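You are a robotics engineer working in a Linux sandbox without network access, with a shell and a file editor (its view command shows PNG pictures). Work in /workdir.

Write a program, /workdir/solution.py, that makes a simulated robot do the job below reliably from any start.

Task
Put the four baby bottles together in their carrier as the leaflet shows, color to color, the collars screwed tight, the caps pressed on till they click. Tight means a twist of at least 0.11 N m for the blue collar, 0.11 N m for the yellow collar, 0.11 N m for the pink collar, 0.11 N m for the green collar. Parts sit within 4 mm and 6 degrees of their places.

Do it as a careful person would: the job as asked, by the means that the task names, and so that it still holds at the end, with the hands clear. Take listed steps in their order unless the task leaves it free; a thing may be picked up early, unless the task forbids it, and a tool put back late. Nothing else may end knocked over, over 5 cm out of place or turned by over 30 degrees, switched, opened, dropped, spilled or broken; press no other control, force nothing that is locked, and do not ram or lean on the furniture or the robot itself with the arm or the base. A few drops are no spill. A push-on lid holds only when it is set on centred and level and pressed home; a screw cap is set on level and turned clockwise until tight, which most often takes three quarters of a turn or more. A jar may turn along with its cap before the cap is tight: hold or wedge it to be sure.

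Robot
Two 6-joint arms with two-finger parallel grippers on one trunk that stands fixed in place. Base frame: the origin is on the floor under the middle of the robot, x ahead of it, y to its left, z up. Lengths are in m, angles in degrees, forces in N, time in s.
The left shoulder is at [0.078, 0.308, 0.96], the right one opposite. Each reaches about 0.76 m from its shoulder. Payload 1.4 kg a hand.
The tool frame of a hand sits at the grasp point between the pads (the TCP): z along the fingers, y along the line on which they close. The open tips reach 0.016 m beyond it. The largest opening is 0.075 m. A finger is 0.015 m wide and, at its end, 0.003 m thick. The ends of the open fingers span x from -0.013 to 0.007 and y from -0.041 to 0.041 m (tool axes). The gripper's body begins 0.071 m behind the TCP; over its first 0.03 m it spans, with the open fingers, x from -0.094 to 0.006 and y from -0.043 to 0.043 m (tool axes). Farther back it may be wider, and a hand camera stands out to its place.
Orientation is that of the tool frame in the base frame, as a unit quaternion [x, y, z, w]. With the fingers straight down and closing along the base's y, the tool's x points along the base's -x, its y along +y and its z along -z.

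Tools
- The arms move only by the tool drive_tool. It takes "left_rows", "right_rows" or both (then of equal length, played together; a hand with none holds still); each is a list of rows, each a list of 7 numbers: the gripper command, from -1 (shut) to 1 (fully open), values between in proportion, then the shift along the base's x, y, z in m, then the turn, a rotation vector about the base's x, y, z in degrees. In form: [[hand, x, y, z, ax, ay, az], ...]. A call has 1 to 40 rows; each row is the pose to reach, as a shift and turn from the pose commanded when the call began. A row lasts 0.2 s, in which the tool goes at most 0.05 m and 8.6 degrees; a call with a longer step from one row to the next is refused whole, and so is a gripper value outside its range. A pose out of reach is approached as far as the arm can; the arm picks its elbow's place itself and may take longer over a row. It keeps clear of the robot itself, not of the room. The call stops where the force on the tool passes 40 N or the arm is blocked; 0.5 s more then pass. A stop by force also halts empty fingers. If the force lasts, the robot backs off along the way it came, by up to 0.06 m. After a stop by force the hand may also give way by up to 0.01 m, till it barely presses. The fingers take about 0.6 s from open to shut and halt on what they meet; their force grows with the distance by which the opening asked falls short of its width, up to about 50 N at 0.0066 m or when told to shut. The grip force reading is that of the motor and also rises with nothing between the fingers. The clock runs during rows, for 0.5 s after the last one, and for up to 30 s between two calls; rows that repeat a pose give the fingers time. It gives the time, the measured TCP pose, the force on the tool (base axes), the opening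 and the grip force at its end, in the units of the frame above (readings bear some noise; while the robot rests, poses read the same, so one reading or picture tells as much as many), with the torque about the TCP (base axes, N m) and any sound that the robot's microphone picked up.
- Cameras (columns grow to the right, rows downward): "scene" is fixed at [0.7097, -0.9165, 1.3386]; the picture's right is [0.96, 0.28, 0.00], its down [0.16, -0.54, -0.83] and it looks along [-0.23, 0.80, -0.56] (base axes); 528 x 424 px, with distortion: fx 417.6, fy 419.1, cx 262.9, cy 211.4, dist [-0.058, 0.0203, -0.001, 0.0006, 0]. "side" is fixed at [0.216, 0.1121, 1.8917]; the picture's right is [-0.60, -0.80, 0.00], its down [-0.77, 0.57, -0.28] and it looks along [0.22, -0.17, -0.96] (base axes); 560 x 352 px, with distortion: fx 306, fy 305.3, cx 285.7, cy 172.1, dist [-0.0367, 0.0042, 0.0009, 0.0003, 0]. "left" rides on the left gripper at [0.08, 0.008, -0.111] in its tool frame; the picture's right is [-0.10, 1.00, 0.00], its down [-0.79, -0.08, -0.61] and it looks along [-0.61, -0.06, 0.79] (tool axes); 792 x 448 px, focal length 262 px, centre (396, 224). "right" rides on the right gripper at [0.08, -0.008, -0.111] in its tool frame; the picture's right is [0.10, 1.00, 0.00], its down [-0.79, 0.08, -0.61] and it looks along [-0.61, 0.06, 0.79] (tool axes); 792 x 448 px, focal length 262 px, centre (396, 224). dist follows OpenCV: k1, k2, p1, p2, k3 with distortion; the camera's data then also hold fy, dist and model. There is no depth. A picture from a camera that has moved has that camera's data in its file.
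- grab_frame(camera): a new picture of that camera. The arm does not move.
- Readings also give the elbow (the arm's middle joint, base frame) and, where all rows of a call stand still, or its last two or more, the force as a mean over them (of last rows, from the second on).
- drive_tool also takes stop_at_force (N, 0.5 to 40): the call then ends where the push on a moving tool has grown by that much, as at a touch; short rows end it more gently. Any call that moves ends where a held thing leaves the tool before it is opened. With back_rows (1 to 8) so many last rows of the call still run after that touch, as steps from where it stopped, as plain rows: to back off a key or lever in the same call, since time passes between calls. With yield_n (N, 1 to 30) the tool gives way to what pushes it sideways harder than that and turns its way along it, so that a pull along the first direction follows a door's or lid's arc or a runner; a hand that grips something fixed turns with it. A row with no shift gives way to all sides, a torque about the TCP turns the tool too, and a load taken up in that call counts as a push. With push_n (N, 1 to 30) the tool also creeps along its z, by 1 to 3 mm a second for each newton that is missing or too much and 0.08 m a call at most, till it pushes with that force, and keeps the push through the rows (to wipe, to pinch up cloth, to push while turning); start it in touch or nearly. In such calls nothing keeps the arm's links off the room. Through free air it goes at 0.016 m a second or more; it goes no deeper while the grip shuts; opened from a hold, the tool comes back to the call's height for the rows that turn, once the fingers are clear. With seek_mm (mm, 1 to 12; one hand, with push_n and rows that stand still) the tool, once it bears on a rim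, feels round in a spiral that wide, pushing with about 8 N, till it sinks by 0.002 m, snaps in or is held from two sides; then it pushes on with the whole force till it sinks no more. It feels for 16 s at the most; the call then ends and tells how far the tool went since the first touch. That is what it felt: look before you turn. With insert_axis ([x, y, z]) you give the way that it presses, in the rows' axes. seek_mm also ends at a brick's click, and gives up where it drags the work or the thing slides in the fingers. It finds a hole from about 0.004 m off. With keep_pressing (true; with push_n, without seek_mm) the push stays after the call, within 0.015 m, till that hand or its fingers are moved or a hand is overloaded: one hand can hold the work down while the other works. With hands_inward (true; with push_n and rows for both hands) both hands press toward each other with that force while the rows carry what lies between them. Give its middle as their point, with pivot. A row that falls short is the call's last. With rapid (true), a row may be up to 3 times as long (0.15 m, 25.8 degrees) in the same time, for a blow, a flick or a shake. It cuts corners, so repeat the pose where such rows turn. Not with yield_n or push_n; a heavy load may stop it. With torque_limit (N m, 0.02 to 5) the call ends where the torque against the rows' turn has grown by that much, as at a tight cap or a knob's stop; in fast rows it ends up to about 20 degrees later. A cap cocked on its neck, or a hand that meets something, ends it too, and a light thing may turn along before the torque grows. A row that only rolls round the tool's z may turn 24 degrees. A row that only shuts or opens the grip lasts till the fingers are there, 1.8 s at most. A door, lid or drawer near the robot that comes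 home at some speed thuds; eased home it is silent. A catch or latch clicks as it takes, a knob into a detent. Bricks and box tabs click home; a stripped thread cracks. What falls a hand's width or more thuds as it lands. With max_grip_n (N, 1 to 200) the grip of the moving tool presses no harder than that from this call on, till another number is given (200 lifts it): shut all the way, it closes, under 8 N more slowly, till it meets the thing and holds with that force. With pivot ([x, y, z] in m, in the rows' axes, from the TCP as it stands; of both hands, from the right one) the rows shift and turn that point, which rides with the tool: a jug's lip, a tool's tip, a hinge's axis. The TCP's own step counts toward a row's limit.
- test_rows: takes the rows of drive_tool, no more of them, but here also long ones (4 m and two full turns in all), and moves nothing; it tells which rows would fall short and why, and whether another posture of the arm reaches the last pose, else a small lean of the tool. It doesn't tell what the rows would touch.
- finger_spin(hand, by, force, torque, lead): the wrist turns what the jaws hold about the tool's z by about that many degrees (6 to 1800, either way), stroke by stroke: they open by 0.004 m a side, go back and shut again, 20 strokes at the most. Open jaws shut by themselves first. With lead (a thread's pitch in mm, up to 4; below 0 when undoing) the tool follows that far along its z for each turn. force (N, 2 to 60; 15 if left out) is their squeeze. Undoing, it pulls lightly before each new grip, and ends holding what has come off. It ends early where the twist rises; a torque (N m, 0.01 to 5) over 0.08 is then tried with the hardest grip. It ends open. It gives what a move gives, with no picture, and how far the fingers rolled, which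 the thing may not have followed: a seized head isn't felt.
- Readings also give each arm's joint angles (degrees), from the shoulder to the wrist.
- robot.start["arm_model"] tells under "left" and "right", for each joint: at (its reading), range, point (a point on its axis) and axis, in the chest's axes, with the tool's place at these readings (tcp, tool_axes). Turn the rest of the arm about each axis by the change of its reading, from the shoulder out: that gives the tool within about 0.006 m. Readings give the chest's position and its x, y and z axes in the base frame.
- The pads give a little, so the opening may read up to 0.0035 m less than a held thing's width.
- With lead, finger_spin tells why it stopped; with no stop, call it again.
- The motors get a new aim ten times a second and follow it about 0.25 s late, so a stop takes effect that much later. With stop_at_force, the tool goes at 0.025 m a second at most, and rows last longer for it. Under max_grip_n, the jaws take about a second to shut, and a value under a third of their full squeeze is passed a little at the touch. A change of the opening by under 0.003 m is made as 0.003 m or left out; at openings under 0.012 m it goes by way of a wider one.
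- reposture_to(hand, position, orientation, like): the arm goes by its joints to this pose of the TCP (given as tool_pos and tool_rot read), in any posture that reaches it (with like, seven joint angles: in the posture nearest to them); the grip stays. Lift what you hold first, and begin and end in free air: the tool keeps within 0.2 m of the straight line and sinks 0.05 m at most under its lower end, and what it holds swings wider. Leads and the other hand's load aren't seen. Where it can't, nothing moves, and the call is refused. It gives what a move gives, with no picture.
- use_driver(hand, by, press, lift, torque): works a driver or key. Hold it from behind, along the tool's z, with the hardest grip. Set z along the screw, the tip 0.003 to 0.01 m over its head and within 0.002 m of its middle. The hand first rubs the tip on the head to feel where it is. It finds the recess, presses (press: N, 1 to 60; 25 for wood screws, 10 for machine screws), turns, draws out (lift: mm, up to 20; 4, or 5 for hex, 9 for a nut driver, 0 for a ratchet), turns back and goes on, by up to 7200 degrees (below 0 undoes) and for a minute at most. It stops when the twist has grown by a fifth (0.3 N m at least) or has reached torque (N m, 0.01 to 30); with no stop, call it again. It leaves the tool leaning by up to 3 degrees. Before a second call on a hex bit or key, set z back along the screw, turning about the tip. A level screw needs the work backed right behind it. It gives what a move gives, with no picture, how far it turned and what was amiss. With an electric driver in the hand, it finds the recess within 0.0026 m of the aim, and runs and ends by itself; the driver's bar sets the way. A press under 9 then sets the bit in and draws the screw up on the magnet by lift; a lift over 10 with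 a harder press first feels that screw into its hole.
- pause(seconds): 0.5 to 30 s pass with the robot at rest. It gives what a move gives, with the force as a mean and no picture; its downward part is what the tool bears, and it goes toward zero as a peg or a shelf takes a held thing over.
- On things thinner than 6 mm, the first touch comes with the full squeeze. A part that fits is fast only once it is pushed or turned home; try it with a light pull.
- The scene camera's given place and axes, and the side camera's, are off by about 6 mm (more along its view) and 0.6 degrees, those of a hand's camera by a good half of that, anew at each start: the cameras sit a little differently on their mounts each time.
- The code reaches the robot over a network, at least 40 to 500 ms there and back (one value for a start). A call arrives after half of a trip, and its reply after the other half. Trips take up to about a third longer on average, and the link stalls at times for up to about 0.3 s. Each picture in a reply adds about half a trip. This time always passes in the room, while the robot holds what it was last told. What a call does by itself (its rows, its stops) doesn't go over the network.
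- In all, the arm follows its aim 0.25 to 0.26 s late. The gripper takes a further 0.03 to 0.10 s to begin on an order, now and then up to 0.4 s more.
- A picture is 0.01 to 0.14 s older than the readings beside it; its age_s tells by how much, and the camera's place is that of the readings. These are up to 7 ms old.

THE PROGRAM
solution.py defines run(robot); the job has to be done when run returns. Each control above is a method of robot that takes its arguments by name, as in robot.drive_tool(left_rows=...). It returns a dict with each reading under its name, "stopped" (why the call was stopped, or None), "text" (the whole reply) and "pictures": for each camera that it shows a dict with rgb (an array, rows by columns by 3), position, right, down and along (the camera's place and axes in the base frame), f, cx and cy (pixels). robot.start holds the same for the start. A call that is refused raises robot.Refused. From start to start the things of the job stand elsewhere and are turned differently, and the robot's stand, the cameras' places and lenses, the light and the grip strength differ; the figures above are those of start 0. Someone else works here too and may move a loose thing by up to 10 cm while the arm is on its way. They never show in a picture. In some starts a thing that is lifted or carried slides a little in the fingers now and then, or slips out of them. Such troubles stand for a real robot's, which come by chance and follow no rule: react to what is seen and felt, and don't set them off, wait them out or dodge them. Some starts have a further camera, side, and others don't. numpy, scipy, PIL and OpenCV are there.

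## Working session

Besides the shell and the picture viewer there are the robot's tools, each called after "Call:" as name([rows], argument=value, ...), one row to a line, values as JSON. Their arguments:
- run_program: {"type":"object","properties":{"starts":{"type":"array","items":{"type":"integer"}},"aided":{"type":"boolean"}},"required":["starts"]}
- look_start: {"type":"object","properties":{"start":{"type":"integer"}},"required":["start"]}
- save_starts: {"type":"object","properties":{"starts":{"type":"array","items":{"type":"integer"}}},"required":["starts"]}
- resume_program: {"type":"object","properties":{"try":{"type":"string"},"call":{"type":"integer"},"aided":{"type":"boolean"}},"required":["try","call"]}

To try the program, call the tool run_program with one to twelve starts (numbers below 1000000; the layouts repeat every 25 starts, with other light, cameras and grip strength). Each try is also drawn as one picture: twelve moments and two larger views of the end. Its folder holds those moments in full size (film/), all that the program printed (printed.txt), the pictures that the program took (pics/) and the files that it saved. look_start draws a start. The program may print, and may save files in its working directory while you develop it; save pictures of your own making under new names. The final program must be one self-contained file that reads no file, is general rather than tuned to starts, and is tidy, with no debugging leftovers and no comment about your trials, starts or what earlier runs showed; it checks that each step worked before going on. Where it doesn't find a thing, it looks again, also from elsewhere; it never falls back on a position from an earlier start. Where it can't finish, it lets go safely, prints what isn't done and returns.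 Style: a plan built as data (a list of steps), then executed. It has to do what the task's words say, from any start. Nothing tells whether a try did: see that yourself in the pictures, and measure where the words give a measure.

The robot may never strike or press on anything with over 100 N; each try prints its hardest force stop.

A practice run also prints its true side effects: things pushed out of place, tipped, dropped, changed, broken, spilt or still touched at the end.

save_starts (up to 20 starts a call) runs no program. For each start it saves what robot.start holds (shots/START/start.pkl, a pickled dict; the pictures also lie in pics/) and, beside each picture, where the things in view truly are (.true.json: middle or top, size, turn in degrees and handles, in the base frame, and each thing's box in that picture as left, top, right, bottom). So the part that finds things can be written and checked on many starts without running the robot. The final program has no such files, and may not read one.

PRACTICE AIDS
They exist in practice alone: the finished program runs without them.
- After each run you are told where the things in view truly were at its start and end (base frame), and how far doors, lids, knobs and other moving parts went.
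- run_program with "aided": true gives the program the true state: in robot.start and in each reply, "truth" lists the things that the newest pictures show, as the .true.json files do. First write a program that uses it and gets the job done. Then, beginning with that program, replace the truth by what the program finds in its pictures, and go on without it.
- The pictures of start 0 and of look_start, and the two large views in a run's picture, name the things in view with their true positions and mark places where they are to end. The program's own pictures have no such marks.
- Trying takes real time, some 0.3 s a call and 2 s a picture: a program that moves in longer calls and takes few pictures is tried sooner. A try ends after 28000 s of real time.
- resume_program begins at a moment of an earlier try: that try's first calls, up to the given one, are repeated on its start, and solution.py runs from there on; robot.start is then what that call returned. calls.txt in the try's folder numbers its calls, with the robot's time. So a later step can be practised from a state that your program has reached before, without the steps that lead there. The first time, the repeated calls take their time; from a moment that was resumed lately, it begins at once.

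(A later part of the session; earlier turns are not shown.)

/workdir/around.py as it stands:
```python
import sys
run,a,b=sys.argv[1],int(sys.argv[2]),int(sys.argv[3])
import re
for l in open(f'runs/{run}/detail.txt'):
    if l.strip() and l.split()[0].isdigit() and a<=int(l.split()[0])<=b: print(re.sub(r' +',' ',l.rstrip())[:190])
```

Call:
run_program(starts=[221,222,223,224,244,269,225,238,231,239,240,241], aided=true)

```text
start 221: the program ran to its end; ended at 1755 s after 811 calls; force stops 0; side effects: none; picture: runs/037_start221/film.png
truly, at the start (base frame, m): bottle carrier middle [0.483, 0.037, 0.758], turned -7.0 degrees; blue baby bottle middle [0.394, 0.332, 0.808], turned 114.0 degrees; vent tube middle [0.296, 0.183, 0.752], turned -76.0 degrees; bottle nipple middle [0.312, -0.189, 0.77], turned -94.0 degrees; yellow baby bottle middle [0.607, 0.366, 0.808], turned 8.0 degrees; vent tube middle [0.317, 0.37, 0.756], turned -47.0 degrees; bottle nipple middle [0.375, -0.189, 0.77], turned -31.0 degrees; pink baby bottle middle [0.478, 0.578, 0.767], turned -180.0 degrees; vent tube middle [0.388, 0.408, 0.761], turned -126.0 degrees; bottle nipple middle [0.463, -0.175, 0.77], turned -79.0 degrees; green baby bottle middle [0.51, 0.364, 0.808], turned 6.0 degrees; vent tube middle [0.534, 0.26, 0.756], turned 3.0 degrees; bottle nipple middle [0.62, -0.093, 0.761], turned 42.0 degrees; blue collar middle [0.494, -0.277, 0.758], turned 94.0 degrees; blue bottle cap middle [0.42, -0.364, 0.774], turned 94.0 degrees; yellow collar middle [0.334, -0.288, 0.758], turned 94.0 degrees
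truly, at the end (base frame, m): bottle carrier middle [0.362, 0.033, 0.758], turned 71.0 degrees; blue baby bottle middle [0.321, -0.085, 0.809], turned -53.0 degrees; vent tube middle [0.32, -0.085, 0.825], turned 14.0 degrees; bottle nipple middle [0.376, 0.07, 0.891], turned 148.0 degrees; yellow baby bottle middle [0.348, -0.008, 0.809], turned -133.0 degrees; vent tube middle [0.403, 0.149, 0.825], turned 173.0 degrees; bottle nipple middle [0.32, -0.085, 0.891], turned -125.0 degrees; pink baby bottle middle [0.376, 0.071, 0.809], turned -128.0 degrees; vent tube middle [0.348, -0.008, 0.825], turned -14.0 degrees; bottle nipple middle [0.348, -0.008, 0.891], turned -147.0 degrees; green baby bottle middle [0.402, 0.148, 0.809], turned 165.0 degrees; vent tube middle [0.377, 0.071, 0.825], turned -174.0 degrees; bottle nipple middle [0.403, 0.149, 0.891], turned -126.0 degrees; blue collar middle [0.321, -0.085, 0.867], turned 40.0 degrees; blue bottle cap middle [0.321, -0.085, 0.895], turned 145.0 degrees; yellow collar middle [0.348, -0.008, 0.867], turned 43.0 degrees
164 p57 Could not put the blue tube: the teal tube does not show in the fingers as it should.
811 p200 All four bottles are put together.
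calls 811 t1754 cpu 198

start 222: the program ran to its end; ended at 1547 s after 834 calls; force stops 0; side effects: none; picture: runs/037_start222/film.png
truly, at the start (base frame, m): bottle carrier middle [0.467, -0.083, 0.758], turned 151.0 degrees; blue baby bottle middle [0.347, 0.376, 0.808], turned 78.0 degrees; vent tube middle [0.635, 0.168, 0.757], turned -84.0 degrees; bottle nipple middle [0.368, -0.308, 0.77], turned 90.0 degrees; yellow baby bottle middle [0.57, 0.266, 0.808], turned -96.0 degrees; vent tube middle [0.35, 0.261, 0.761], turned -57.0 degrees; bottle nipple middle [0.425, -0.283, 0.77], turned 90.0 degrees; pink baby bottle middle [0.479, 0.48, 0.767], turned 174.0 degrees; vent tube middle [0.471, 0.166, 0.756], turned 174.0 degrees; bottle nipple middle [0.527, -0.516, 0.761], turned -86.0 degrees; green baby bottle middle [0.449, 0.293, 0.808], turned 118.0 degrees; vent tube middle [0.578, 0.191, 0.806], turned 89.0 degrees; bottle nipple middle [0.637, -0.268, 0.766], turned 86.0 degrees; blue collar middle [0.505, -0.365, 0.758], turned 90.0 degrees; blue bottle cap middle [0.47, -0.446, 0.774], turned 112.0 degrees; yellow collar middle [0.345, -0.365, 0.758], turned 90.0 degrees
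truly, at the end (base frame, m): bottle carrier middle [0.316, -0.034, 0.758], turned 91.0 degrees; blue baby bottle middle [0.319, -0.156, 0.809], turned -134.0 degrees; vent tube middle [0.314, 0.09, 0.825], turned -166.0 degrees; bottle nipple middle [0.318, -0.156, 0.891], turned -38.0 degrees; yellow baby bottle middle [0.316, -0.075, 0.809], turned 69.0 degrees; vent tube middle [0.316, 0.007, 0.825], turned -156.0 degrees; bottle nipple middle [0.315, -0.075, 0.891], turned -9.0 degrees; pink baby bottle middle [0.315, 0.008, 0.809], turned -5.0 degrees; vent tube middle [0.315, -0.076, 0.825], turned 134.0 degrees; bottle nipple middle [0.316, 0.007, 0.891], turned -146.0 degrees; green baby bottle middle [0.314, 0.09, 0.809], turned -107.0 degrees; vent tube middle [0.318, -0.156, 0.825], turned -93.0 degrees; bottle nipple middle [0.314, 0.091, 0.891], turned 2.0 degrees; blue collar middle [0.319, -0.156, 0.867], turned 8.0 degrees; blue bottle cap middle [0.319, -0.156, 0.895], turned 165.0 degrees; yellow collar middle [0.316, -0.075, 0.867], turned -4.0 degrees
207 p69 Could not put the pink tube: the teal tube is not where it was.
834 p216 All four bottles are put together.
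calls 834 t1547 cpu 180

start 223: the program ran to its end; ended at 1411 s after 738 calls; force stops 0; side effects: none; picture: runs/037_start223/film.png
truly, at the start (base frame, m): bottle carrier middle [0.381, -0.016, 0.758], turned -139.0 degrees; blue baby bottle middle [0.22, 0.389, 0.808], turned -23.0 degrees; vent tube middle [0.539, 0.779, 0.752], turned -44.0 degrees; bottle nipple middle [0.293, -0.257, 0.77], turned -43.0 degrees; yellow baby bottle middle [0.599, 0.253, 0.766], turned 90.0 degrees; vent tube middle [0.314, 0.2, 0.806], turned 88.0 degrees; bottle nipple middle [0.351, -0.292, 0.77], turned -15.0 degrees; pink baby bottle middle [0.424, 0.492, 0.767], turned -13.0 degrees; vent tube middle [0.396, 0.238, 0.761], turned 97.0 degrees; bottle nipple middle [0.495, -0.513, 0.761], turned -99.0 degrees; green baby bottle middle [0.324, 0.377, 0.776], turned -102.0 degrees; vent tube middle [0.496, 0.177, 0.757], turned -73.0 degrees; bottle nipple middle [0.515, -0.223, 0.765], turned -83.0 degrees; blue collar middle [0.405, -0.359, 0.758], turned 88.0 degrees; blue bottle cap middle [0.322, -0.473, 0.774], turned -4.0 degrees; yellow collar middle [0.199, -0.348, 0.757], turned 63.0 degrees
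truly, at the end (base frame, m): bottle carrier middle [0.33, -0.035, 0.758], turned -115.0 degrees; blue baby bottle middle [0.382, 0.078, 0.809], turned 141.0 degrees; vent tube middle [0.278, -0.145, 0.825], turned 10.0 degrees; bottle nipple middle [0.348, 0.001, 0.891], turned -173.0 degrees; yellow baby bottle middle [0.348, 0.001, 0.809], turned -14.0 degrees; vent tube middle [0.383, 0.078, 0.825], turned -80.0 degrees; bottle nipple middle [0.383, 0.079, 0.891], turned -127.0 degrees; pink baby bottle middle [0.313, -0.071, 0.809], turned 9.0 degrees; vent tube middle [0.348, 0.001, 0.825], turned -72.0 degrees; bottle nipple middle [0.313, -0.071, 0.891], turned 172.0 degrees; green baby bottle middle [0.278, -0.146, 0.809], turned 96.0 degrees; vent tube middle [0.313, -0.07, 0.825], turned -71.0 degrees; bottle nipple middle [0.278, -0.145, 0.891], turned 91.0 degrees; blue collar middle [0.382, 0.078, 0.867], turned -12.0 degrees; blue bottle cap middle [0.382, 0.078, 0.895], turned 90.0 degrees; yellow collar middle [0.348, 0.001, 0.867], turned 75.0 degrees
738 p182 All four bottles are put together.
calls 738 t1411 cpu 122

start 224: the program ran to its end; ended at 1737 s after 772 calls; force stops 0; side effects: none; picture: runs/037_start224/film.png
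truly, at the start (base frame, m): bottle carrier middle [0.463, -0.065, 0.758], turned -162.0 degrees; blue baby bottle middle [0.417, 0.416, 0.767], turned 174.0 degrees; vent tube middle [0.31, 0.066, 0.752], turned 88.0 degrees; bottle nipple middle [0.34, -0.333, 0.77], turned 91.0 degrees; yellow baby bottle middle [0.604, 0.104, 0.808], turned 37.0 degrees; vent tube middle [0.302, 0.257, 0.757], turned 75.0 degrees; bottle nipple middle [0.42, -0.332, 0.77], turned 91.0 degrees; pink baby bottle middle [0.509, 0.405, 0.767], turned 176.0 degrees; vent tube middle [0.417, 0.262, 0.761], turned 94.0 degrees; bottle nipple middle [0.5, -0.303, 0.77], turned 143.0 degrees; green baby bottle middle [0.422, 0.177, 0.808], turned 165.0 degrees; vent tube middle [0.507, 0.226, 0.761], turned -14.0 degrees; bottle nipple middle [0.604, -0.197, 0.761], turned 170.0 degrees; blue collar middle [0.63, -0.471, 0.756], turned 99.0 degrees; blue bottle cap middle [0.422, -0.496, 0.774], turned 91.0 degrees; yellow collar middle [0.313, -0.409, 0.758], turned -49.0 degrees
truly, at the end (base frame, m): bottle carrier middle [0.389, -0.115, 0.758], turned 120.0 degrees; blue baby bottle middle [0.449, -0.221, 0.809], turned -32.0 degrees; vent tube middle [0.409, -0.15, 0.825], turned 70.0 degrees; bottle nipple middle [0.409, -0.15, 0.891], turned 6.0 degrees; yellow baby bottle middle [0.408, -0.15, 0.809], turned -119.0 degrees; vent tube middle [0.369, -0.079, 0.825], turned -14.0 degrees; bottle nipple middle [0.449, -0.222, 0.891], turned -26.0 degrees; pink baby bottle middle [0.368, -0.08, 0.809], turned -16.0 degrees; vent tube middle [0.449, -0.221, 0.825], turned -38.0 degrees; bottle nipple middle [0.369, -0.079, 0.891], turned 64.0 degrees; green baby bottle middle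 [0.328, -0.007, 0.809], turned -30.0 degrees; vent tube middle [0.329, -0.006, 0.825], turned 179.0 degrees; bottle nipple middle [0.329, -0.006, 0.891], turned 76.0 degrees; blue collar middle [0.449, -0.221, 0.867], turned -16.0 degrees; blue bottle cap middle [0.45, -0.221, 0.897], turned 132.0 degrees; yellow collar middle [0.408, -0.15, 0.867], turned -124.0 degrees
180 p63 Could not put the yellow tube: the teal tube is not where it was.
772 p202 All four bottles are put together.
calls 772 t1737 cpu 138

start 244: the program ran to its end; ended at 1572 s after 807 calls; force stops 0; side effects: none; picture: runs/037_start244/film.png
truly, at the start (base frame, m): bottle carrier middle [0.517, -0.098, 0.758], turned -95.0 degrees; blue baby bottle middle [0.381, 0.217, 0.808], turned -46.0 degrees; vent tube middle [0.383, 0.336, 0.756], turned -168.0 degrees; bottle nipple middle [0.352, -0.355, 0.77], turned 19.0 degrees; yellow baby bottle middle [0.642, 0.211, 0.808], turned 125.0 degrees; vent tube middle [0.476, 0.121, 0.761], turned -106.0 degrees; bottle nipple middle [0.421, -0.319, 0.77], turned 95.0 degrees; pink baby bottle middle [0.56, 0.297, 0.808], turned -80.0 degrees; vent tube middle [0.342, 0.09, 0.757], turned 158.0 degrees; bottle nipple middle [0.539, -0.329, 0.77], turned 91.0 degrees; green baby bottle middle [0.47, 0.424, 0.767], turned -179.0 degrees; vent tube middle [0.712, 0.093, 0.752], turned 25.0 degrees; bottle nipple middle [0.702, -0.352, 0.761], turned 89.0 degrees; blue collar middle [0.541, -0.411, 0.758], turned 91.0 degrees; blue bottle cap middle [0.463, -0.495, 0.774], turned 91.0 degrees; yellow collar middle [0.371, -0.43, 0.758], turned -17.0 degrees
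truly, at the end (base frame, m): bottle carrier middle [0.385, -0.092, 0.758], turned -101.0 degrees; blue baby bottle middle [0.407, 0.029, 0.809], turned 141.0 degrees; vent tube middle [0.393, -0.052, 0.825], turned -97.0 degrees; bottle nipple middle [0.393, -0.052, 0.891], turned -67.0 degrees; yellow baby bottle middle [0.393, -0.053, 0.809], turned -86.0 degrees; vent tube middle [0.362, -0.212, 0.825], turned -35.0 degrees; bottle nipple middle [0.408, 0.029, 0.891], turned -9.0 degrees; pink baby bottle middle [0.377, -0.132, 0.809], turned 106.0 degrees; vent tube middle [0.378, -0.131, 0.825], turned -95.0 degrees; bottle nipple middle [0.378, -0.131, 0.891], turned 15.0 degrees; green baby bottle middle [0.362, -0.212, 0.809], turned -47.0 degrees; vent tube middle [0.407, 0.029, 0.825], turned -88.0 degrees; bottle nipple middle [0.362, -0.212, 0.891], turned -42.0 degrees; blue collar middle [0.407, 0.029, 0.867], turned -7.0 degrees; blue bottle cap middle [0.407, 0.029, 0.895], turned 154.0 degrees; yellow collar middle [0.393, -0.053, 0.867], turned -47.0 degrees
160 p59 Could not put the blue tube: the teal tube lies a little differently.
218 p76 Could not put the blue tube: no grasp brings the tube to its seat.
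218 p76 Could not put the blue tube: no grasp brings the tube to its seat.
221 p77 Could not put the blue tube: a straight move leaves the arm's reach.
237 p81 Could not put the blue tube: the teal tube is not where it was.
807 p215 All four bottles are put together.
calls 807 t1572 cpu 145

start 269: the program ran to its end; ended at 1898 s after 892 calls; force stops 0; side effects: none; picture: runs/037_start269/film.png
truly, at the start (base frame, m): bottle carrier middle [0.517, -0.098, 0.758], turned -95.0 degrees; blue baby bottle middle [0.381, 0.217, 0.808], turned -46.0 degrees; vent tube middle [0.383, 0.336, 0.756], turned -168.0 degrees; bottle nipple middle [0.352, -0.355, 0.77], turned 19.0 degrees; yellow baby bottle middle [0.642, 0.211, 0.808], turned 125.0 degrees; vent tube middle [0.476, 0.121, 0.761], turned -106.0 degrees; bottle nipple middle [0.421, -0.319, 0.77], turned 95.0 degrees; pink baby bottle middle [0.56, 0.297, 0.808], turned -80.0 degrees; vent tube middle [0.342, 0.09, 0.757], turned 158.0 degrees; bottle nipple middle [0.539, -0.329, 0.77], turned 91.0 degrees; green baby bottle middle [0.47, 0.424, 0.767], turned -179.0 degrees; vent tube middle [0.712, 0.093, 0.752], turned 25.0 degrees; bottle nipple middle [0.702, -0.352, 0.761], turned 89.0 degrees; blue collar middle [0.541, -0.411, 0.758], turned 91.0 degrees; blue bottle cap middle [0.463, -0.495, 0.774], turned 91.0 degrees; yellow collar middle [0.371, -0.43, 0.758], turned -17.0 degrees
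truly, at the end (base frame, m): bottle carrier middle [0.388, -0.091, 0.758], turned -101.0 degrees; blue baby bottle middle [0.413, 0.03, 0.809], turned 137.0 degrees; vent tube middle [0.414, 0.031, 0.825], turned -86.0 degrees; bottle nipple middle [0.38, -0.13, 0.891], turned -144.0 degrees; yellow baby bottle middle [0.396, -0.051, 0.809], turned -78.0 degrees; vent tube middle [0.38, -0.129, 0.825], turned -64.0 degrees; bottle nipple middle [0.396, -0.051, 0.891], turned 4.0 degrees; pink baby bottle middle [0.379, -0.13, 0.809], turned 17.0 degrees; vent tube middle [0.396, -0.051, 0.825], turned -101.0 degrees; bottle nipple middle [0.414, 0.031, 0.891], turned -5.0 degrees; green baby bottle middle [0.364, -0.211, 0.809], turned -36.0 degrees; vent tube middle [0.364, -0.21, 0.825], turned -92.0 degrees; bottle nipple middle [0.363, -0.21, 0.891], turned -41.0 degrees; blue collar middle [0.413, 0.03, 0.867], turned 11.0 degrees; blue bottle cap middle [0.413, 0.03, 0.895], turned 152.0 degrees; yellow collar middle [0.396, -0.051, 0.867], turned -37.0 degrees
222 p75 Could not put the green tube: no grasp brings the tube to its seat.
222 p75 Could not put the green tube: no grasp brings the tube to its seat.
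225 p76 Could not put the green tube: a straight move leaves the arm's reach.
232 p77 Could not put the green tube: the arm is not where it was sent.
306 p109 Could not put the green tube: the fingers did not get hold of the teal tube.
492 p152 Could not put the yellow collar: the yellow collar is not where it was.
892 p244 All four bottles are put together.
calls 892 t1898 cpu 183

start 225: the program ran to its end; ended at 1687 s after 781 calls; force stops 0; side effects: none; picture: runs/037_start225/film.png
truly, at the start (base frame, m): bottle carrier middle [0.528, 0.027, 0.758], turned 11.0 degrees; blue baby bottle middle [0.401, 0.335, 0.808], turned -90.0 degrees; vent tube middle [0.465, 0.266, 0.761], turned 4.0 degrees; bottle nipple middle [0.377, -0.288, 0.77], turned 158.0 degrees; yellow baby bottle middle [0.758, 0.158, 0.767], turned 90.0 degrees; vent tube middle [0.582, 0.162, 0.757], turned 162.0 degrees; bottle nipple middle [0.452, -0.312, 0.77], turned -179.0 degrees; pink baby bottle middle [0.52, 0.466, 0.767], turned 179.0 degrees; vent tube middle [0.424, 0.177, 0.759], turned -161.0 degrees; bottle nipple middle [0.53, -0.257, 0.77], turned 77.0 degrees; green baby bottle middle [0.537, 0.277, 0.808], turned -91.0 degrees; vent tube middle [0.357, 0.256, 0.756], turned -156.0 degrees; bottle nipple middle [0.644, -0.176, 0.761], turned 90.0 degrees; blue collar middle [0.557, -0.343, 0.758], turned -174.0 degrees; blue bottle cap middle [0.479, -0.451, 0.774], turned 92.0 degrees; yellow collar middle [0.396, -0.372, 0.758], turned 92.0 degrees
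truly, at the end (base frame, m): bottle carrier middle [0.366, -0.058, 0.758], turned 88.0 degrees; blue baby bottle middle [0.361, -0.181, 0.809], turned 66.0 degrees; vent tube middle [0.37, 0.067, 0.825], turned -109.0 degrees; bottle nipple middle [0.366, -0.097, 0.891], turned 56.0 degrees; yellow baby bottle middle [0.365, -0.098, 0.809], turned 21.0 degrees; vent tube middle [0.366, -0.015, 0.825], turned -65.0 degrees; bottle nipple middle [0.37, 0.067, 0.891], turned 120.0 degrees; pink baby bottle middle [0.367, -0.015, 0.809], turned -122.0 degrees; vent tube middle [0.365, -0.097, 0.825], turned -78.0 degrees; bottle nipple middle [0.366, -0.015, 0.891], turned -4.0 degrees; green baby bottle middle [0.369, 0.066, 0.809], turned 55.0 degrees; vent tube middle [0.361, -0.181, 0.825], turned -100.0 degrees; bottle nipple middle [0.361, -0.181, 0.891], turned -28.0 degrees; blue collar middle [0.361, -0.181, 0.867], turned 78.0 degrees; blue bottle cap middle [0.362, -0.181, 0.897], turned 133.0 degrees; yellow collar middle [0.365, -0.098, 0.867], turned -18.0 degrees
95 p37 Could not put the yellow bottle: no grasp brings the bottle to its seat.
138 p51 Could not put the yellow bottle: a straight move leaves the arm's reach.
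138 p51 Could not put the yellow bottle: no grasp brings the bottle to its seat.
138 p51 Could not put the yellow bottle: no grasp brings the bottle to its seat.
256 p84 Could not put the blue nipple: the beige nipple is not where it was.
781 p204 All four bottles are put together.
calls 781 t1687 cpu 167

start 238: the program ran to its end; ended at 1330 s after 727 calls; force stops 0; side effects: none; picture: runs/037_start238/film.png
truly, at the start (base frame, m): bottle carrier middle [0.489, 0.05, 0.758], turned 89.0 degrees; blue baby bottle middle [0.273, 0.472, 0.808], turned 113.0 degrees; vent tube middle [0.565, 0.259, 0.755], turned 160.0 degrees; bottle nipple middle [0.252, -0.413, 0.761], turned -83.0 degrees; yellow baby bottle middle [0.566, 0.36, 0.808], turned 43.0 degrees; vent tube middle [0.365, 0.301, 0.761], turned 118.0 degrees; bottle nipple middle [0.395, -0.182, 0.77], turned 55.0 degrees; pink baby bottle middle [0.386, 0.386, 0.808], turned 42.0 degrees; vent tube middle [0.244, 0.368, 0.757], turned 124.0 degrees; bottle nipple middle [0.31, -0.163, 0.77], turned 95.0 degrees; green baby bottle middle [0.316, 0.575, 0.767], turned -177.0 degrees; vent tube middle [0.473, 0.298, 0.76], turned 179.0 degrees; bottle nipple middle [0.513, -0.155, 0.77], turned 45.0 degrees; blue collar middle [0.458, -0.41, 0.749], turned 89.0 degrees; blue bottle cap middle [0.352, -0.408, 0.77], turned -5.0 degrees; yellow collar middle [0.303, -0.243, 0.758], turned 152.0 degrees
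truly, at the end (base frame, m): bottle carrier middle [0.355, 0.053, 0.758], turned 107.0 degrees; blue baby bottle middle [0.389, -0.065, 0.809], turned -112.0 degrees; vent tube middle [0.343, 0.095, 0.825], turned -169.0 degrees; bottle nipple middle [0.389, -0.065, 0.891], turned -129.0 degrees; yellow baby bottle middle [0.365, 0.014, 0.809], turned -133.0 degrees; vent tube middle [0.32, 0.172, 0.825], turned -51.0 degrees; bottle nipple middle [0.32, 0.172, 0.891], turned -35.0 degrees; pink baby bottle middle [0.343, 0.094, 0.809], turned -168.0 degrees; vent tube middle [0.389, -0.065, 0.825], turned -110.0 degrees; bottle nipple middle [0.344, 0.094, 0.891], turned -26.0 degrees; green baby bottle middle [0.32, 0.171, 0.809], turned -34.0 degrees; vent tube middle [0.365, 0.015, 0.825], turned -92.0 degrees; bottle nipple middle [0.366, 0.015, 0.891], turned -52.0 degrees; blue collar middle [0.389, -0.065, 0.867], turned 52.0 degrees; blue bottle cap middle [0.389, -0.065, 0.895], turned 108.0 degrees; yellow collar middle [0.365, 0.014, 0.867], turned 60.0 degrees
60 p27 Could not fetch the carrier: the carrier cannot be brought within reach.
60 p27 Could not fetch the carrier: the carrier cannot be brought within reach.
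60 p27 Could not fetch the carrier: the carrier cannot be brought within reach.
727 p177 All four bottles are put together.
calls 727 t1330 cpu 261

start 231: the program ran to its end; ended at 1557 s after 858 calls; force stops 0; side effects: none; picture: runs/037_start231/film.png
truly, at the start (base frame, m): bottle carrier middle [0.508, -0.037, 0.758], turned -152.0 degrees; blue baby bottle middle [0.366, 0.464, 0.767], turned -1.0 degrees; vent tube middle [0.329, 0.236, 0.753], turned 98.0 degrees; bottle nipple middle [0.622, -0.503, 0.765], turned 165.0 degrees; yellow baby bottle middle [0.634, 0.23, 0.808], turned 97.0 degrees; vent tube middle [0.475, 0.141, 0.756], turned 142.0 degrees; bottle nipple middle [0.344, -0.25, 0.766], turned -167.0 degrees; pink baby bottle middle [0.487, 0.366, 0.808], turned 148.0 degrees; vent tube middle [0.553, 0.178, 0.759], turned 153.0 degrees; bottle nipple middle [0.539, -0.306, 0.77], turned 64.0 degrees; green baby bottle middle [0.505, 0.266, 0.808], turned 99.0 degrees; vent tube middle [0.45, 0.253, 0.761], turned -161.0 degrees; bottle nipple middle [0.68, -0.246, 0.766], turned 70.0 degrees; blue collar middle [0.555, -0.365, 0.758], turned 90.0 degrees; blue bottle cap middle [0.465, -0.481, 0.774], turned -5.0 degrees; yellow collar middle [0.37, -0.353, 0.758], turned -153.0 degrees
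truly, at the end (base frame, m): bottle carrier middle [0.373, -0.042, 0.758], turned -85.0 degrees; blue baby bottle middle [0.363, 0.082, 0.809], turned 72.0 degrees; vent tube middle [0.369, -0.001, 0.825], turned -81.0 degrees; bottle nipple middle [0.376, -0.081, 0.891], turned 147.0 degrees; yellow baby bottle middle [0.37, -0.001, 0.809], turned -90.0 degrees; vent tube middle [0.382, -0.164, 0.825], turned -80.0 degrees; bottle nipple middle [0.369, -0.001, 0.891], turned 120.0 degrees; pink baby bottle middle [0.376, -0.082, 0.809], turned -26.0 degrees; vent tube middle [0.376, -0.081, 0.825], turned -63.0 degrees; bottle nipple middle [0.364, 0.082, 0.891], turned 17.0 degrees; green baby bottle middle [0.382, -0.165, 0.809], turned -91.0 degrees; vent tube middle [0.364, 0.082, 0.825], turned -43.0 degrees; bottle nipple middle [0.382, -0.164, 0.891], turned -60.0 degrees; blue collar middle [0.363, 0.082, 0.867], turned 17.0 degrees; blue bottle cap middle [0.363, 0.082, 0.895], turned 77.0 degrees; yellow collar middle [0.37, -0.001, 0.867], turned 127.0 degrees
116 p44 Could not put the blue bottle: the blue bottle cannot be set down as it is held.
824 p218 Could not put the green cap: the fingers did not get hold of the green cap.
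858 p229 All four bottles are put together.
calls 858 t1557 cpu 161

start 239: the program ran to its end; ended at 1475 s after 797 calls; force stops 0; side effects: none; picture: runs/037_start239/film.png
truly, at the start (base frame, m): bottle carrier middle [0.363, -0.094, 0.758], turned 3.0 degrees; blue baby bottle middle [0.22, 0.317, 0.808], turned 58.0 degrees; vent tube middle [0.303, 0.113, 0.756], turned -27.0 degrees; bottle nipple middle [0.245, -0.333, 0.77], turned 90.0 degrees; yellow baby bottle middle [0.431, 0.207, 0.808], turned -131.0 degrees; vent tube middle [0.354, 0.114, 0.756], turned 6.0 degrees; bottle nipple middle [0.31, -0.345, 0.77], turned -123.0 degrees; pink baby bottle middle [0.381, 0.317, 0.808], turned -12.0 degrees; vent tube middle [0.215, 0.24, 0.756], turned -85.0 degrees; bottle nipple middle [0.379, -0.32, 0.77], turned -61.0 degrees; green baby bottle middle [0.298, 0.238, 0.808], turned -102.0 degrees; vent tube middle [0.488, 0.136, 0.806], turned 89.0 degrees; bottle nipple middle [0.46, -0.279, 0.766], turned 75.0 degrees; blue collar middle [0.405, -0.415, 0.758], turned 90.0 degrees; blue bottle cap middle [0.325, -0.497, 0.774], turned 90.0 degrees; yellow collar middle [0.2, -0.416, 0.757], turned -45.0 degrees
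truly, at the end (base frame, m): bottle carrier middle [0.365, -0.1, 0.758], turned -39.0 degrees; blue baby bottle middle [0.271, -0.022, 0.809], turned -107.0 degrees; vent tube middle [0.46, -0.178, 0.825], turned 5.0 degrees; bottle nipple middle [0.271, -0.022, 0.891], turned 61.0 degrees; yellow baby bottle middle [0.332, -0.075, 0.809], turned 51.0 degrees; vent tube middle [0.397, -0.126, 0.825], turned -130.0 degrees; bottle nipple middle [0.333, -0.075, 0.891], turned 149.0 degrees; pink baby bottle middle [0.396, -0.127, 0.809], turned 151.0 degrees; vent tube middle [0.333, -0.075, 0.825], turned -156.0 degrees; bottle nipple middle [0.397, -0.126, 0.891], turned -163.0 degrees; green baby bottle middle [0.46, -0.179, 0.809], turned 91.0 degrees; vent tube middle [0.271, -0.022, 0.825], turned -89.0 degrees; bottle nipple middle [0.46, -0.178, 0.891], turned -85.0 degrees; blue collar middle [0.271, -0.022, 0.867], turned 4.0 degrees; blue bottle cap middle [0.271, -0.021, 0.897], turned 170.0 degrees; yellow collar middle [0.332, -0.075, 0.867], turned -121.0 degrees
186 p64 Could not put the yellow tube: a straight move leaves the arm's reach.
797 p209 All four bottles are put together.
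calls 797 t1475 cpu 155

start 240: the program ran to its end; ended at 1538 s after 832 calls; force stops 0; side effects: none; picture: runs/037_start240/film.png
truly, at the start (base frame, m): bottle carrier middle [0.401, 0.007, 0.758], turned -18.0 degrees; blue baby bottle middle [0.279, 0.411, 0.808], turned 25.0 degrees; vent tube middle [0.26, 0.294, 0.757], turned 114.0 degrees; bottle nipple middle [0.242, -0.179, 0.767], turned -153.0 degrees; yellow baby bottle middle [0.519, 0.335, 0.808], turned -93.0 degrees; vent tube middle [0.255, 0.155, 0.752], turned 45.0 degrees; bottle nipple middle [0.382, -0.156, 0.77], turned -22.0 degrees; pink baby bottle middle [0.433, 0.423, 0.808], turned 31.0 degrees; vent tube middle [0.45, 0.328, 0.761], turned -176.0 degrees; bottle nipple middle [0.539, -0.417, 0.761], turned 31.0 degrees; green baby bottle middle [0.359, 0.312, 0.808], turned -172.0 degrees; vent tube middle [0.37, 0.382, 0.761], turned -100.0 degrees; bottle nipple middle [0.583, -0.179, 0.767], turned 34.0 degrees; blue collar middle [0.45, -0.259, 0.758], turned 88.0 degrees; blue bottle cap middle [0.368, -0.339, 0.774], turned 88.0 degrees; yellow collar middle [0.29, -0.255, 0.758], turned 88.0 degrees
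truly, at the end (base frame, m): bottle carrier middle [0.355, 0.036, 0.758], turned 54.0 degrees; blue baby bottle middle [0.283, -0.063, 0.809], turned -177.0 degrees; vent tube middle [0.283, -0.063, 0.825], turned -75.0 degrees; bottle nipple middle [0.426, 0.134, 0.891], turned 112.0 degrees; yellow baby bottle middle [0.331, 0.004, 0.809], turned 115.0 degrees; vent tube middle [0.38, 0.069, 0.825], turned 56.0 degrees; bottle nipple middle [0.283, -0.063, 0.891], turned -108.0 degrees; pink baby bottle middle [0.38, 0.069, 0.809], turned -139.0 degrees; vent tube middle [0.331, 0.004, 0.825], turned -97.0 degrees; bottle nipple middle [0.331, 0.004, 0.891], turned -56.0 degrees; green baby bottle middle [0.427, 0.134, 0.809], turned 41.0 degrees; vent tube middle [0.426, 0.134, 0.825], turned -52.0 degrees; bottle nipple middle [0.381, 0.07, 0.891], turned -81.0 degrees; blue collar middle [0.283, -0.063, 0.867], turned 50.0 degrees; blue bottle cap middle [0.283, -0.062, 0.897], turned 144.0 degrees; yellow collar middle [0.331, 0.004, 0.867], turned -60.0 degrees
216 p72 Could not put the pink tube: the teal tube does not show in the fingers as it should.
832 p213 All four bottles are put together.
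calls 832 t1538 cpu 159

start 241: the program ran to its end; ended at 1645 s after 893 calls; force stops 0; side effects: none; picture: runs/037_start241/film.png
truly, at the start (base frame, m): bottle carrier middle [0.401, 0.071, 0.758], turned 2.0 degrees; blue baby bottle middle [0.302, 0.534, 0.766], turned 178.0 degrees; vent tube middle [0.258, 0.302, 0.756], turned 30.0 degrees; bottle nipple middle [0.331, -0.251, 0.77], turned 82.0 degrees; yellow baby bottle middle [0.52, 0.315, 0.808], turned -95.0 degrees; vent tube middle [0.377, 0.24, 0.806], turned 90.0 degrees; bottle nipple middle [0.254, -0.234, 0.766], turned 93.0 degrees; pink baby bottle middle [0.46, 0.397, 0.808], turned -80.0 degrees; vent tube middle [0.435, 0.216, 0.756], turned -5.0 degrees; bottle nipple middle [0.466, -0.23, 0.77], turned 91.0 degrees; green baby bottle middle [0.402, 0.308, 0.808], turned -141.0 degrees; vent tube middle [0.514, 0.213, 0.761], turned 75.0 degrees; bottle nipple middle [0.564, -0.098, 0.761], turned 125.0 degrees; blue collar middle [0.474, -0.326, 0.758], turned 3.0 degrees; blue bottle cap middle [0.407, -0.391, 0.774], turned 104.0 degrees; yellow collar middle [0.26, -0.334, 0.756], turned 145.0 degrees
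truly, at the end (base frame, m): bottle carrier middle [0.332, 0.014, 0.758], turned -69.0 degrees; blue baby bottle middle [0.288, 0.129, 0.809], turned -166.0 degrees; vent tube middle [0.345, -0.024, 0.825], turned 95.0 degrees; bottle nipple middle [0.318, 0.052, 0.891], turned -20.0 degrees; yellow baby bottle middle [0.318, 0.052, 0.809], turned 83.0 degrees; vent tube middle [0.288, 0.13, 0.825], turned -77.0 degrees; bottle nipple middle [0.375, -0.1, 0.891], turned -112.0 degrees; pink baby bottle middle [0.346, -0.024, 0.809], turned 105.0 degrees; vent tube middle [0.317, 0.052, 0.825], turned -77.0 degrees; green baby bottle middle [0.376, -0.1, 0.809], turned 11.0 degrees; vent tube middle [0.375, -0.1, 0.825], turned -62.0 degrees; bottle nipple middle [0.345, -0.024, 0.891], turned 14.0 degrees; blue collar middle [0.288, 0.129, 0.867], turned -72.0 degrees; blue bottle cap middle [0.288, 0.129, 0.895], turned -152.0 degrees; yellow collar middle [0.318, 0.052, 0.867], turned 138.0 degrees; yellow bottle cap middle [0.318, 0.052, 0.895], turned 139.0 degrees
294 p94 Could not put the pink nipple: the beige nipple is not where it was.
367 p126 Could not put the green nipple: the fingers did not get hold of the beige nipple.
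800 p206 Could not put the green cap: the green cap does not sit right.
893 p245 All four bottles are put together.
calls 893 t1645 cpu 168
```

```bash
cd /workdir; python ends.py 037 tmp/e.png; grep -n "sits beige nipple" runs/037_start241/detail.txt | cut -c1-140 | head; for s in 269:222:310 239:176:192 241:790:802; do IFS=: read a b c <<< $s; echo == $a; python around.py 037_start$a $b $c | grep -v "sight .* bottle\|sits" | cut -c1-190 | head -48; done
```

```text
168:274 t487 p87    sits beige nipple True s0.51 n123 miss[ 1.2 -1.1 -0.4] a1.4 T[-1.1 -1.1  0.5] tilt 2/0
185:292 t513 p93    sits beige nipple True s0.54 n124 miss[ 1.1 -1.7  0.5] a0.7 T[-3.3  0.2  1.8] tilt 1/0
193:352 t598 p122    sits beige nipple True s0.47 n701 miss[ 0.6 -0.3 -0.2] a0.3 T[-1.5  0.4 -0.2] tilt 1/0
195:352 t598 p122    sits beige nipple True s0.47 n725 miss[-0.5 -0.1 -0.5] a0.5 T[-1.1  0.3 -0.2] tilt 1/0
226:385 t676 p132    sits beige nipple True s0.51 n120 miss[ 0.1 -1.3 -0.6] a2.0 T[-2.8 -1.8  0.2] tilt 2/0
244:403 t702 p139    sits beige nipple True s0.48 n97 miss[ 0.2 -0.3  0. ] a1.4 T[-0.3  0.4  0.8] tilt 2/0
== 269
222 t466 p75 CKPT put tube green
222 t466 p75 !! Could not put the green tube: no grasp brings the tube to its seat.
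222 t466 p75 CLEAR
222 t466 p75 CKPT put tube green
222 t466 p75 !! Could not put the green tube: no grasp brings the tube to its seat.
222 t466 p75 CLEAR
222 t466 p75 CKPT put tube green
222 t466 p75 take teal tube left cost7.4 w20 lean-60 at[713.8 94.2 751.7] tilt82 lane[ 0. 0. 48.] open29
225 t481 p76 sight teal tube s0.66 n145 p0.95 d[ 2.2 -3.2 0.5] a1.1 T[ 4. -2. 0.2] tilt 82/82
225 t481 p76 !! Could not put the green tube: a straight move leaves the arm's reach.
225 t481 p76 CLEAR
225 t481 p76 CKPT put tube green
225 t481 p76 take teal tube left cost7.5 w20 lean90 at[716. 91. 752.2] tilt82 lane[ 0. 0. 56.] open29
228 t492 p77 sight teal tube s0.67 n130 p0.73 d[-0.4 0.1 0.1] a0.4 T[ 3.5 -1.8 0.3] tilt 82/82
231 t498 p77 slid miss[ 9.6 -9.4 23. ] F[-6.6 1.6 5.2]
232 t500 p77 !! Could not put the green tube: the arm is not where it was sent.
232 t500 p77 CLEAR
234 t503 p77 SURVEY
292 t607 p105 sight white carrier s0.47 n4128 p0.74 d[0.3 0.4 0.3] a0.3 T[0.3 1.8 0.3] tilt 0/0 MULTI
292 t607 p105 located []
292 t607 p105 CKPT put tube green
292 t607 p105 take teal tube left cost9.5 w8 lean98 at[709.3 97.8 751.7] tilt82 lane[ 0. 0. 40.] open17
294 t639 p106 sight teal tube s0.61 n112 p0.64 d[ 1.4 -2.1 -0.1] a1.0 T[ 2.7 -0.3 -0.4] tilt 82/82
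297 t644 p106 slid miss[-0.3 2.6 -0.3] F[-1.2 0.3 1.4]
306 t662 p109 refit teal tube True d[ 5.9 -0.9 0.1] T[ 4.6 -1.2 -0.3] tilt 82/82
306 t662 p109 !! Could not put the green tube: the fingers did not get hold of the teal tube.
306 t662 p109 CLEAR
306 t662 p109 CKPT put tube green
306 t662 p109 take teal tube left cost11.8 w8 lean98 at[716.6 94.8 751.7] tilt82 lane[ 0. 0. 48.] open17
308 t670 p110 sight teal tube s0.62 n115 p0.17 d[-1. -1.3 -0.7] a0.9 T[ 3.6 -2.4 -1. ] tilt 82/82
== 239
177 t312 p61 slid miss[0.4 0.4 0.9] F[ 0.3 -0.7 0.7]
178 t314 p61 shut 18.2 f14.8 z766.8
180 t316 p62 hold teal tube s0.72 n113 p0.53 d[-1.1 0.5 0.7] a0.3 T[ 0.8 -1.4 -1.2] tilt 87/87
180 t316 p62 lay teal tube at[332.5 -73.3 768.7]
182 t322 p63 hold teal tube s0.65 n115 p0.51 d[-0.2 0. 0.3] a1.2 T[ 0.3 -1.4 1.5] tilt 2/1
184 t325 p64 hold teal tube s0.59 n76 p0.44 d[ 0.7 -0.7 -1.2] a1.7 T[-0.3 -0.2 0. ] tilt 2/2 MULTI
186 t330 p64 !! Could not put the yellow tube: a straight move leaves the arm's reach.
186 t330 p64 CLEAR
187 t331 p64 shut 18.2 f14.3 z911.1
191 t342 p64 slid miss[ 1.2 -0.1 2.2] F[-0.1 0. 1.3]
== 241
791 t1487 p202 hold green cap s0.53 n77 p0.95 d[ 0.7 -0.2 -0.7] a3.6
791 t1487 p202 inserted cap True rise2.6 aside1.1 tilt2.7
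800 t1499 p206 !! Could not put the green cap: the green cap does not sit right.
800 t1499 p206 CLEAR
800 t1499 p206 SURVEY
```

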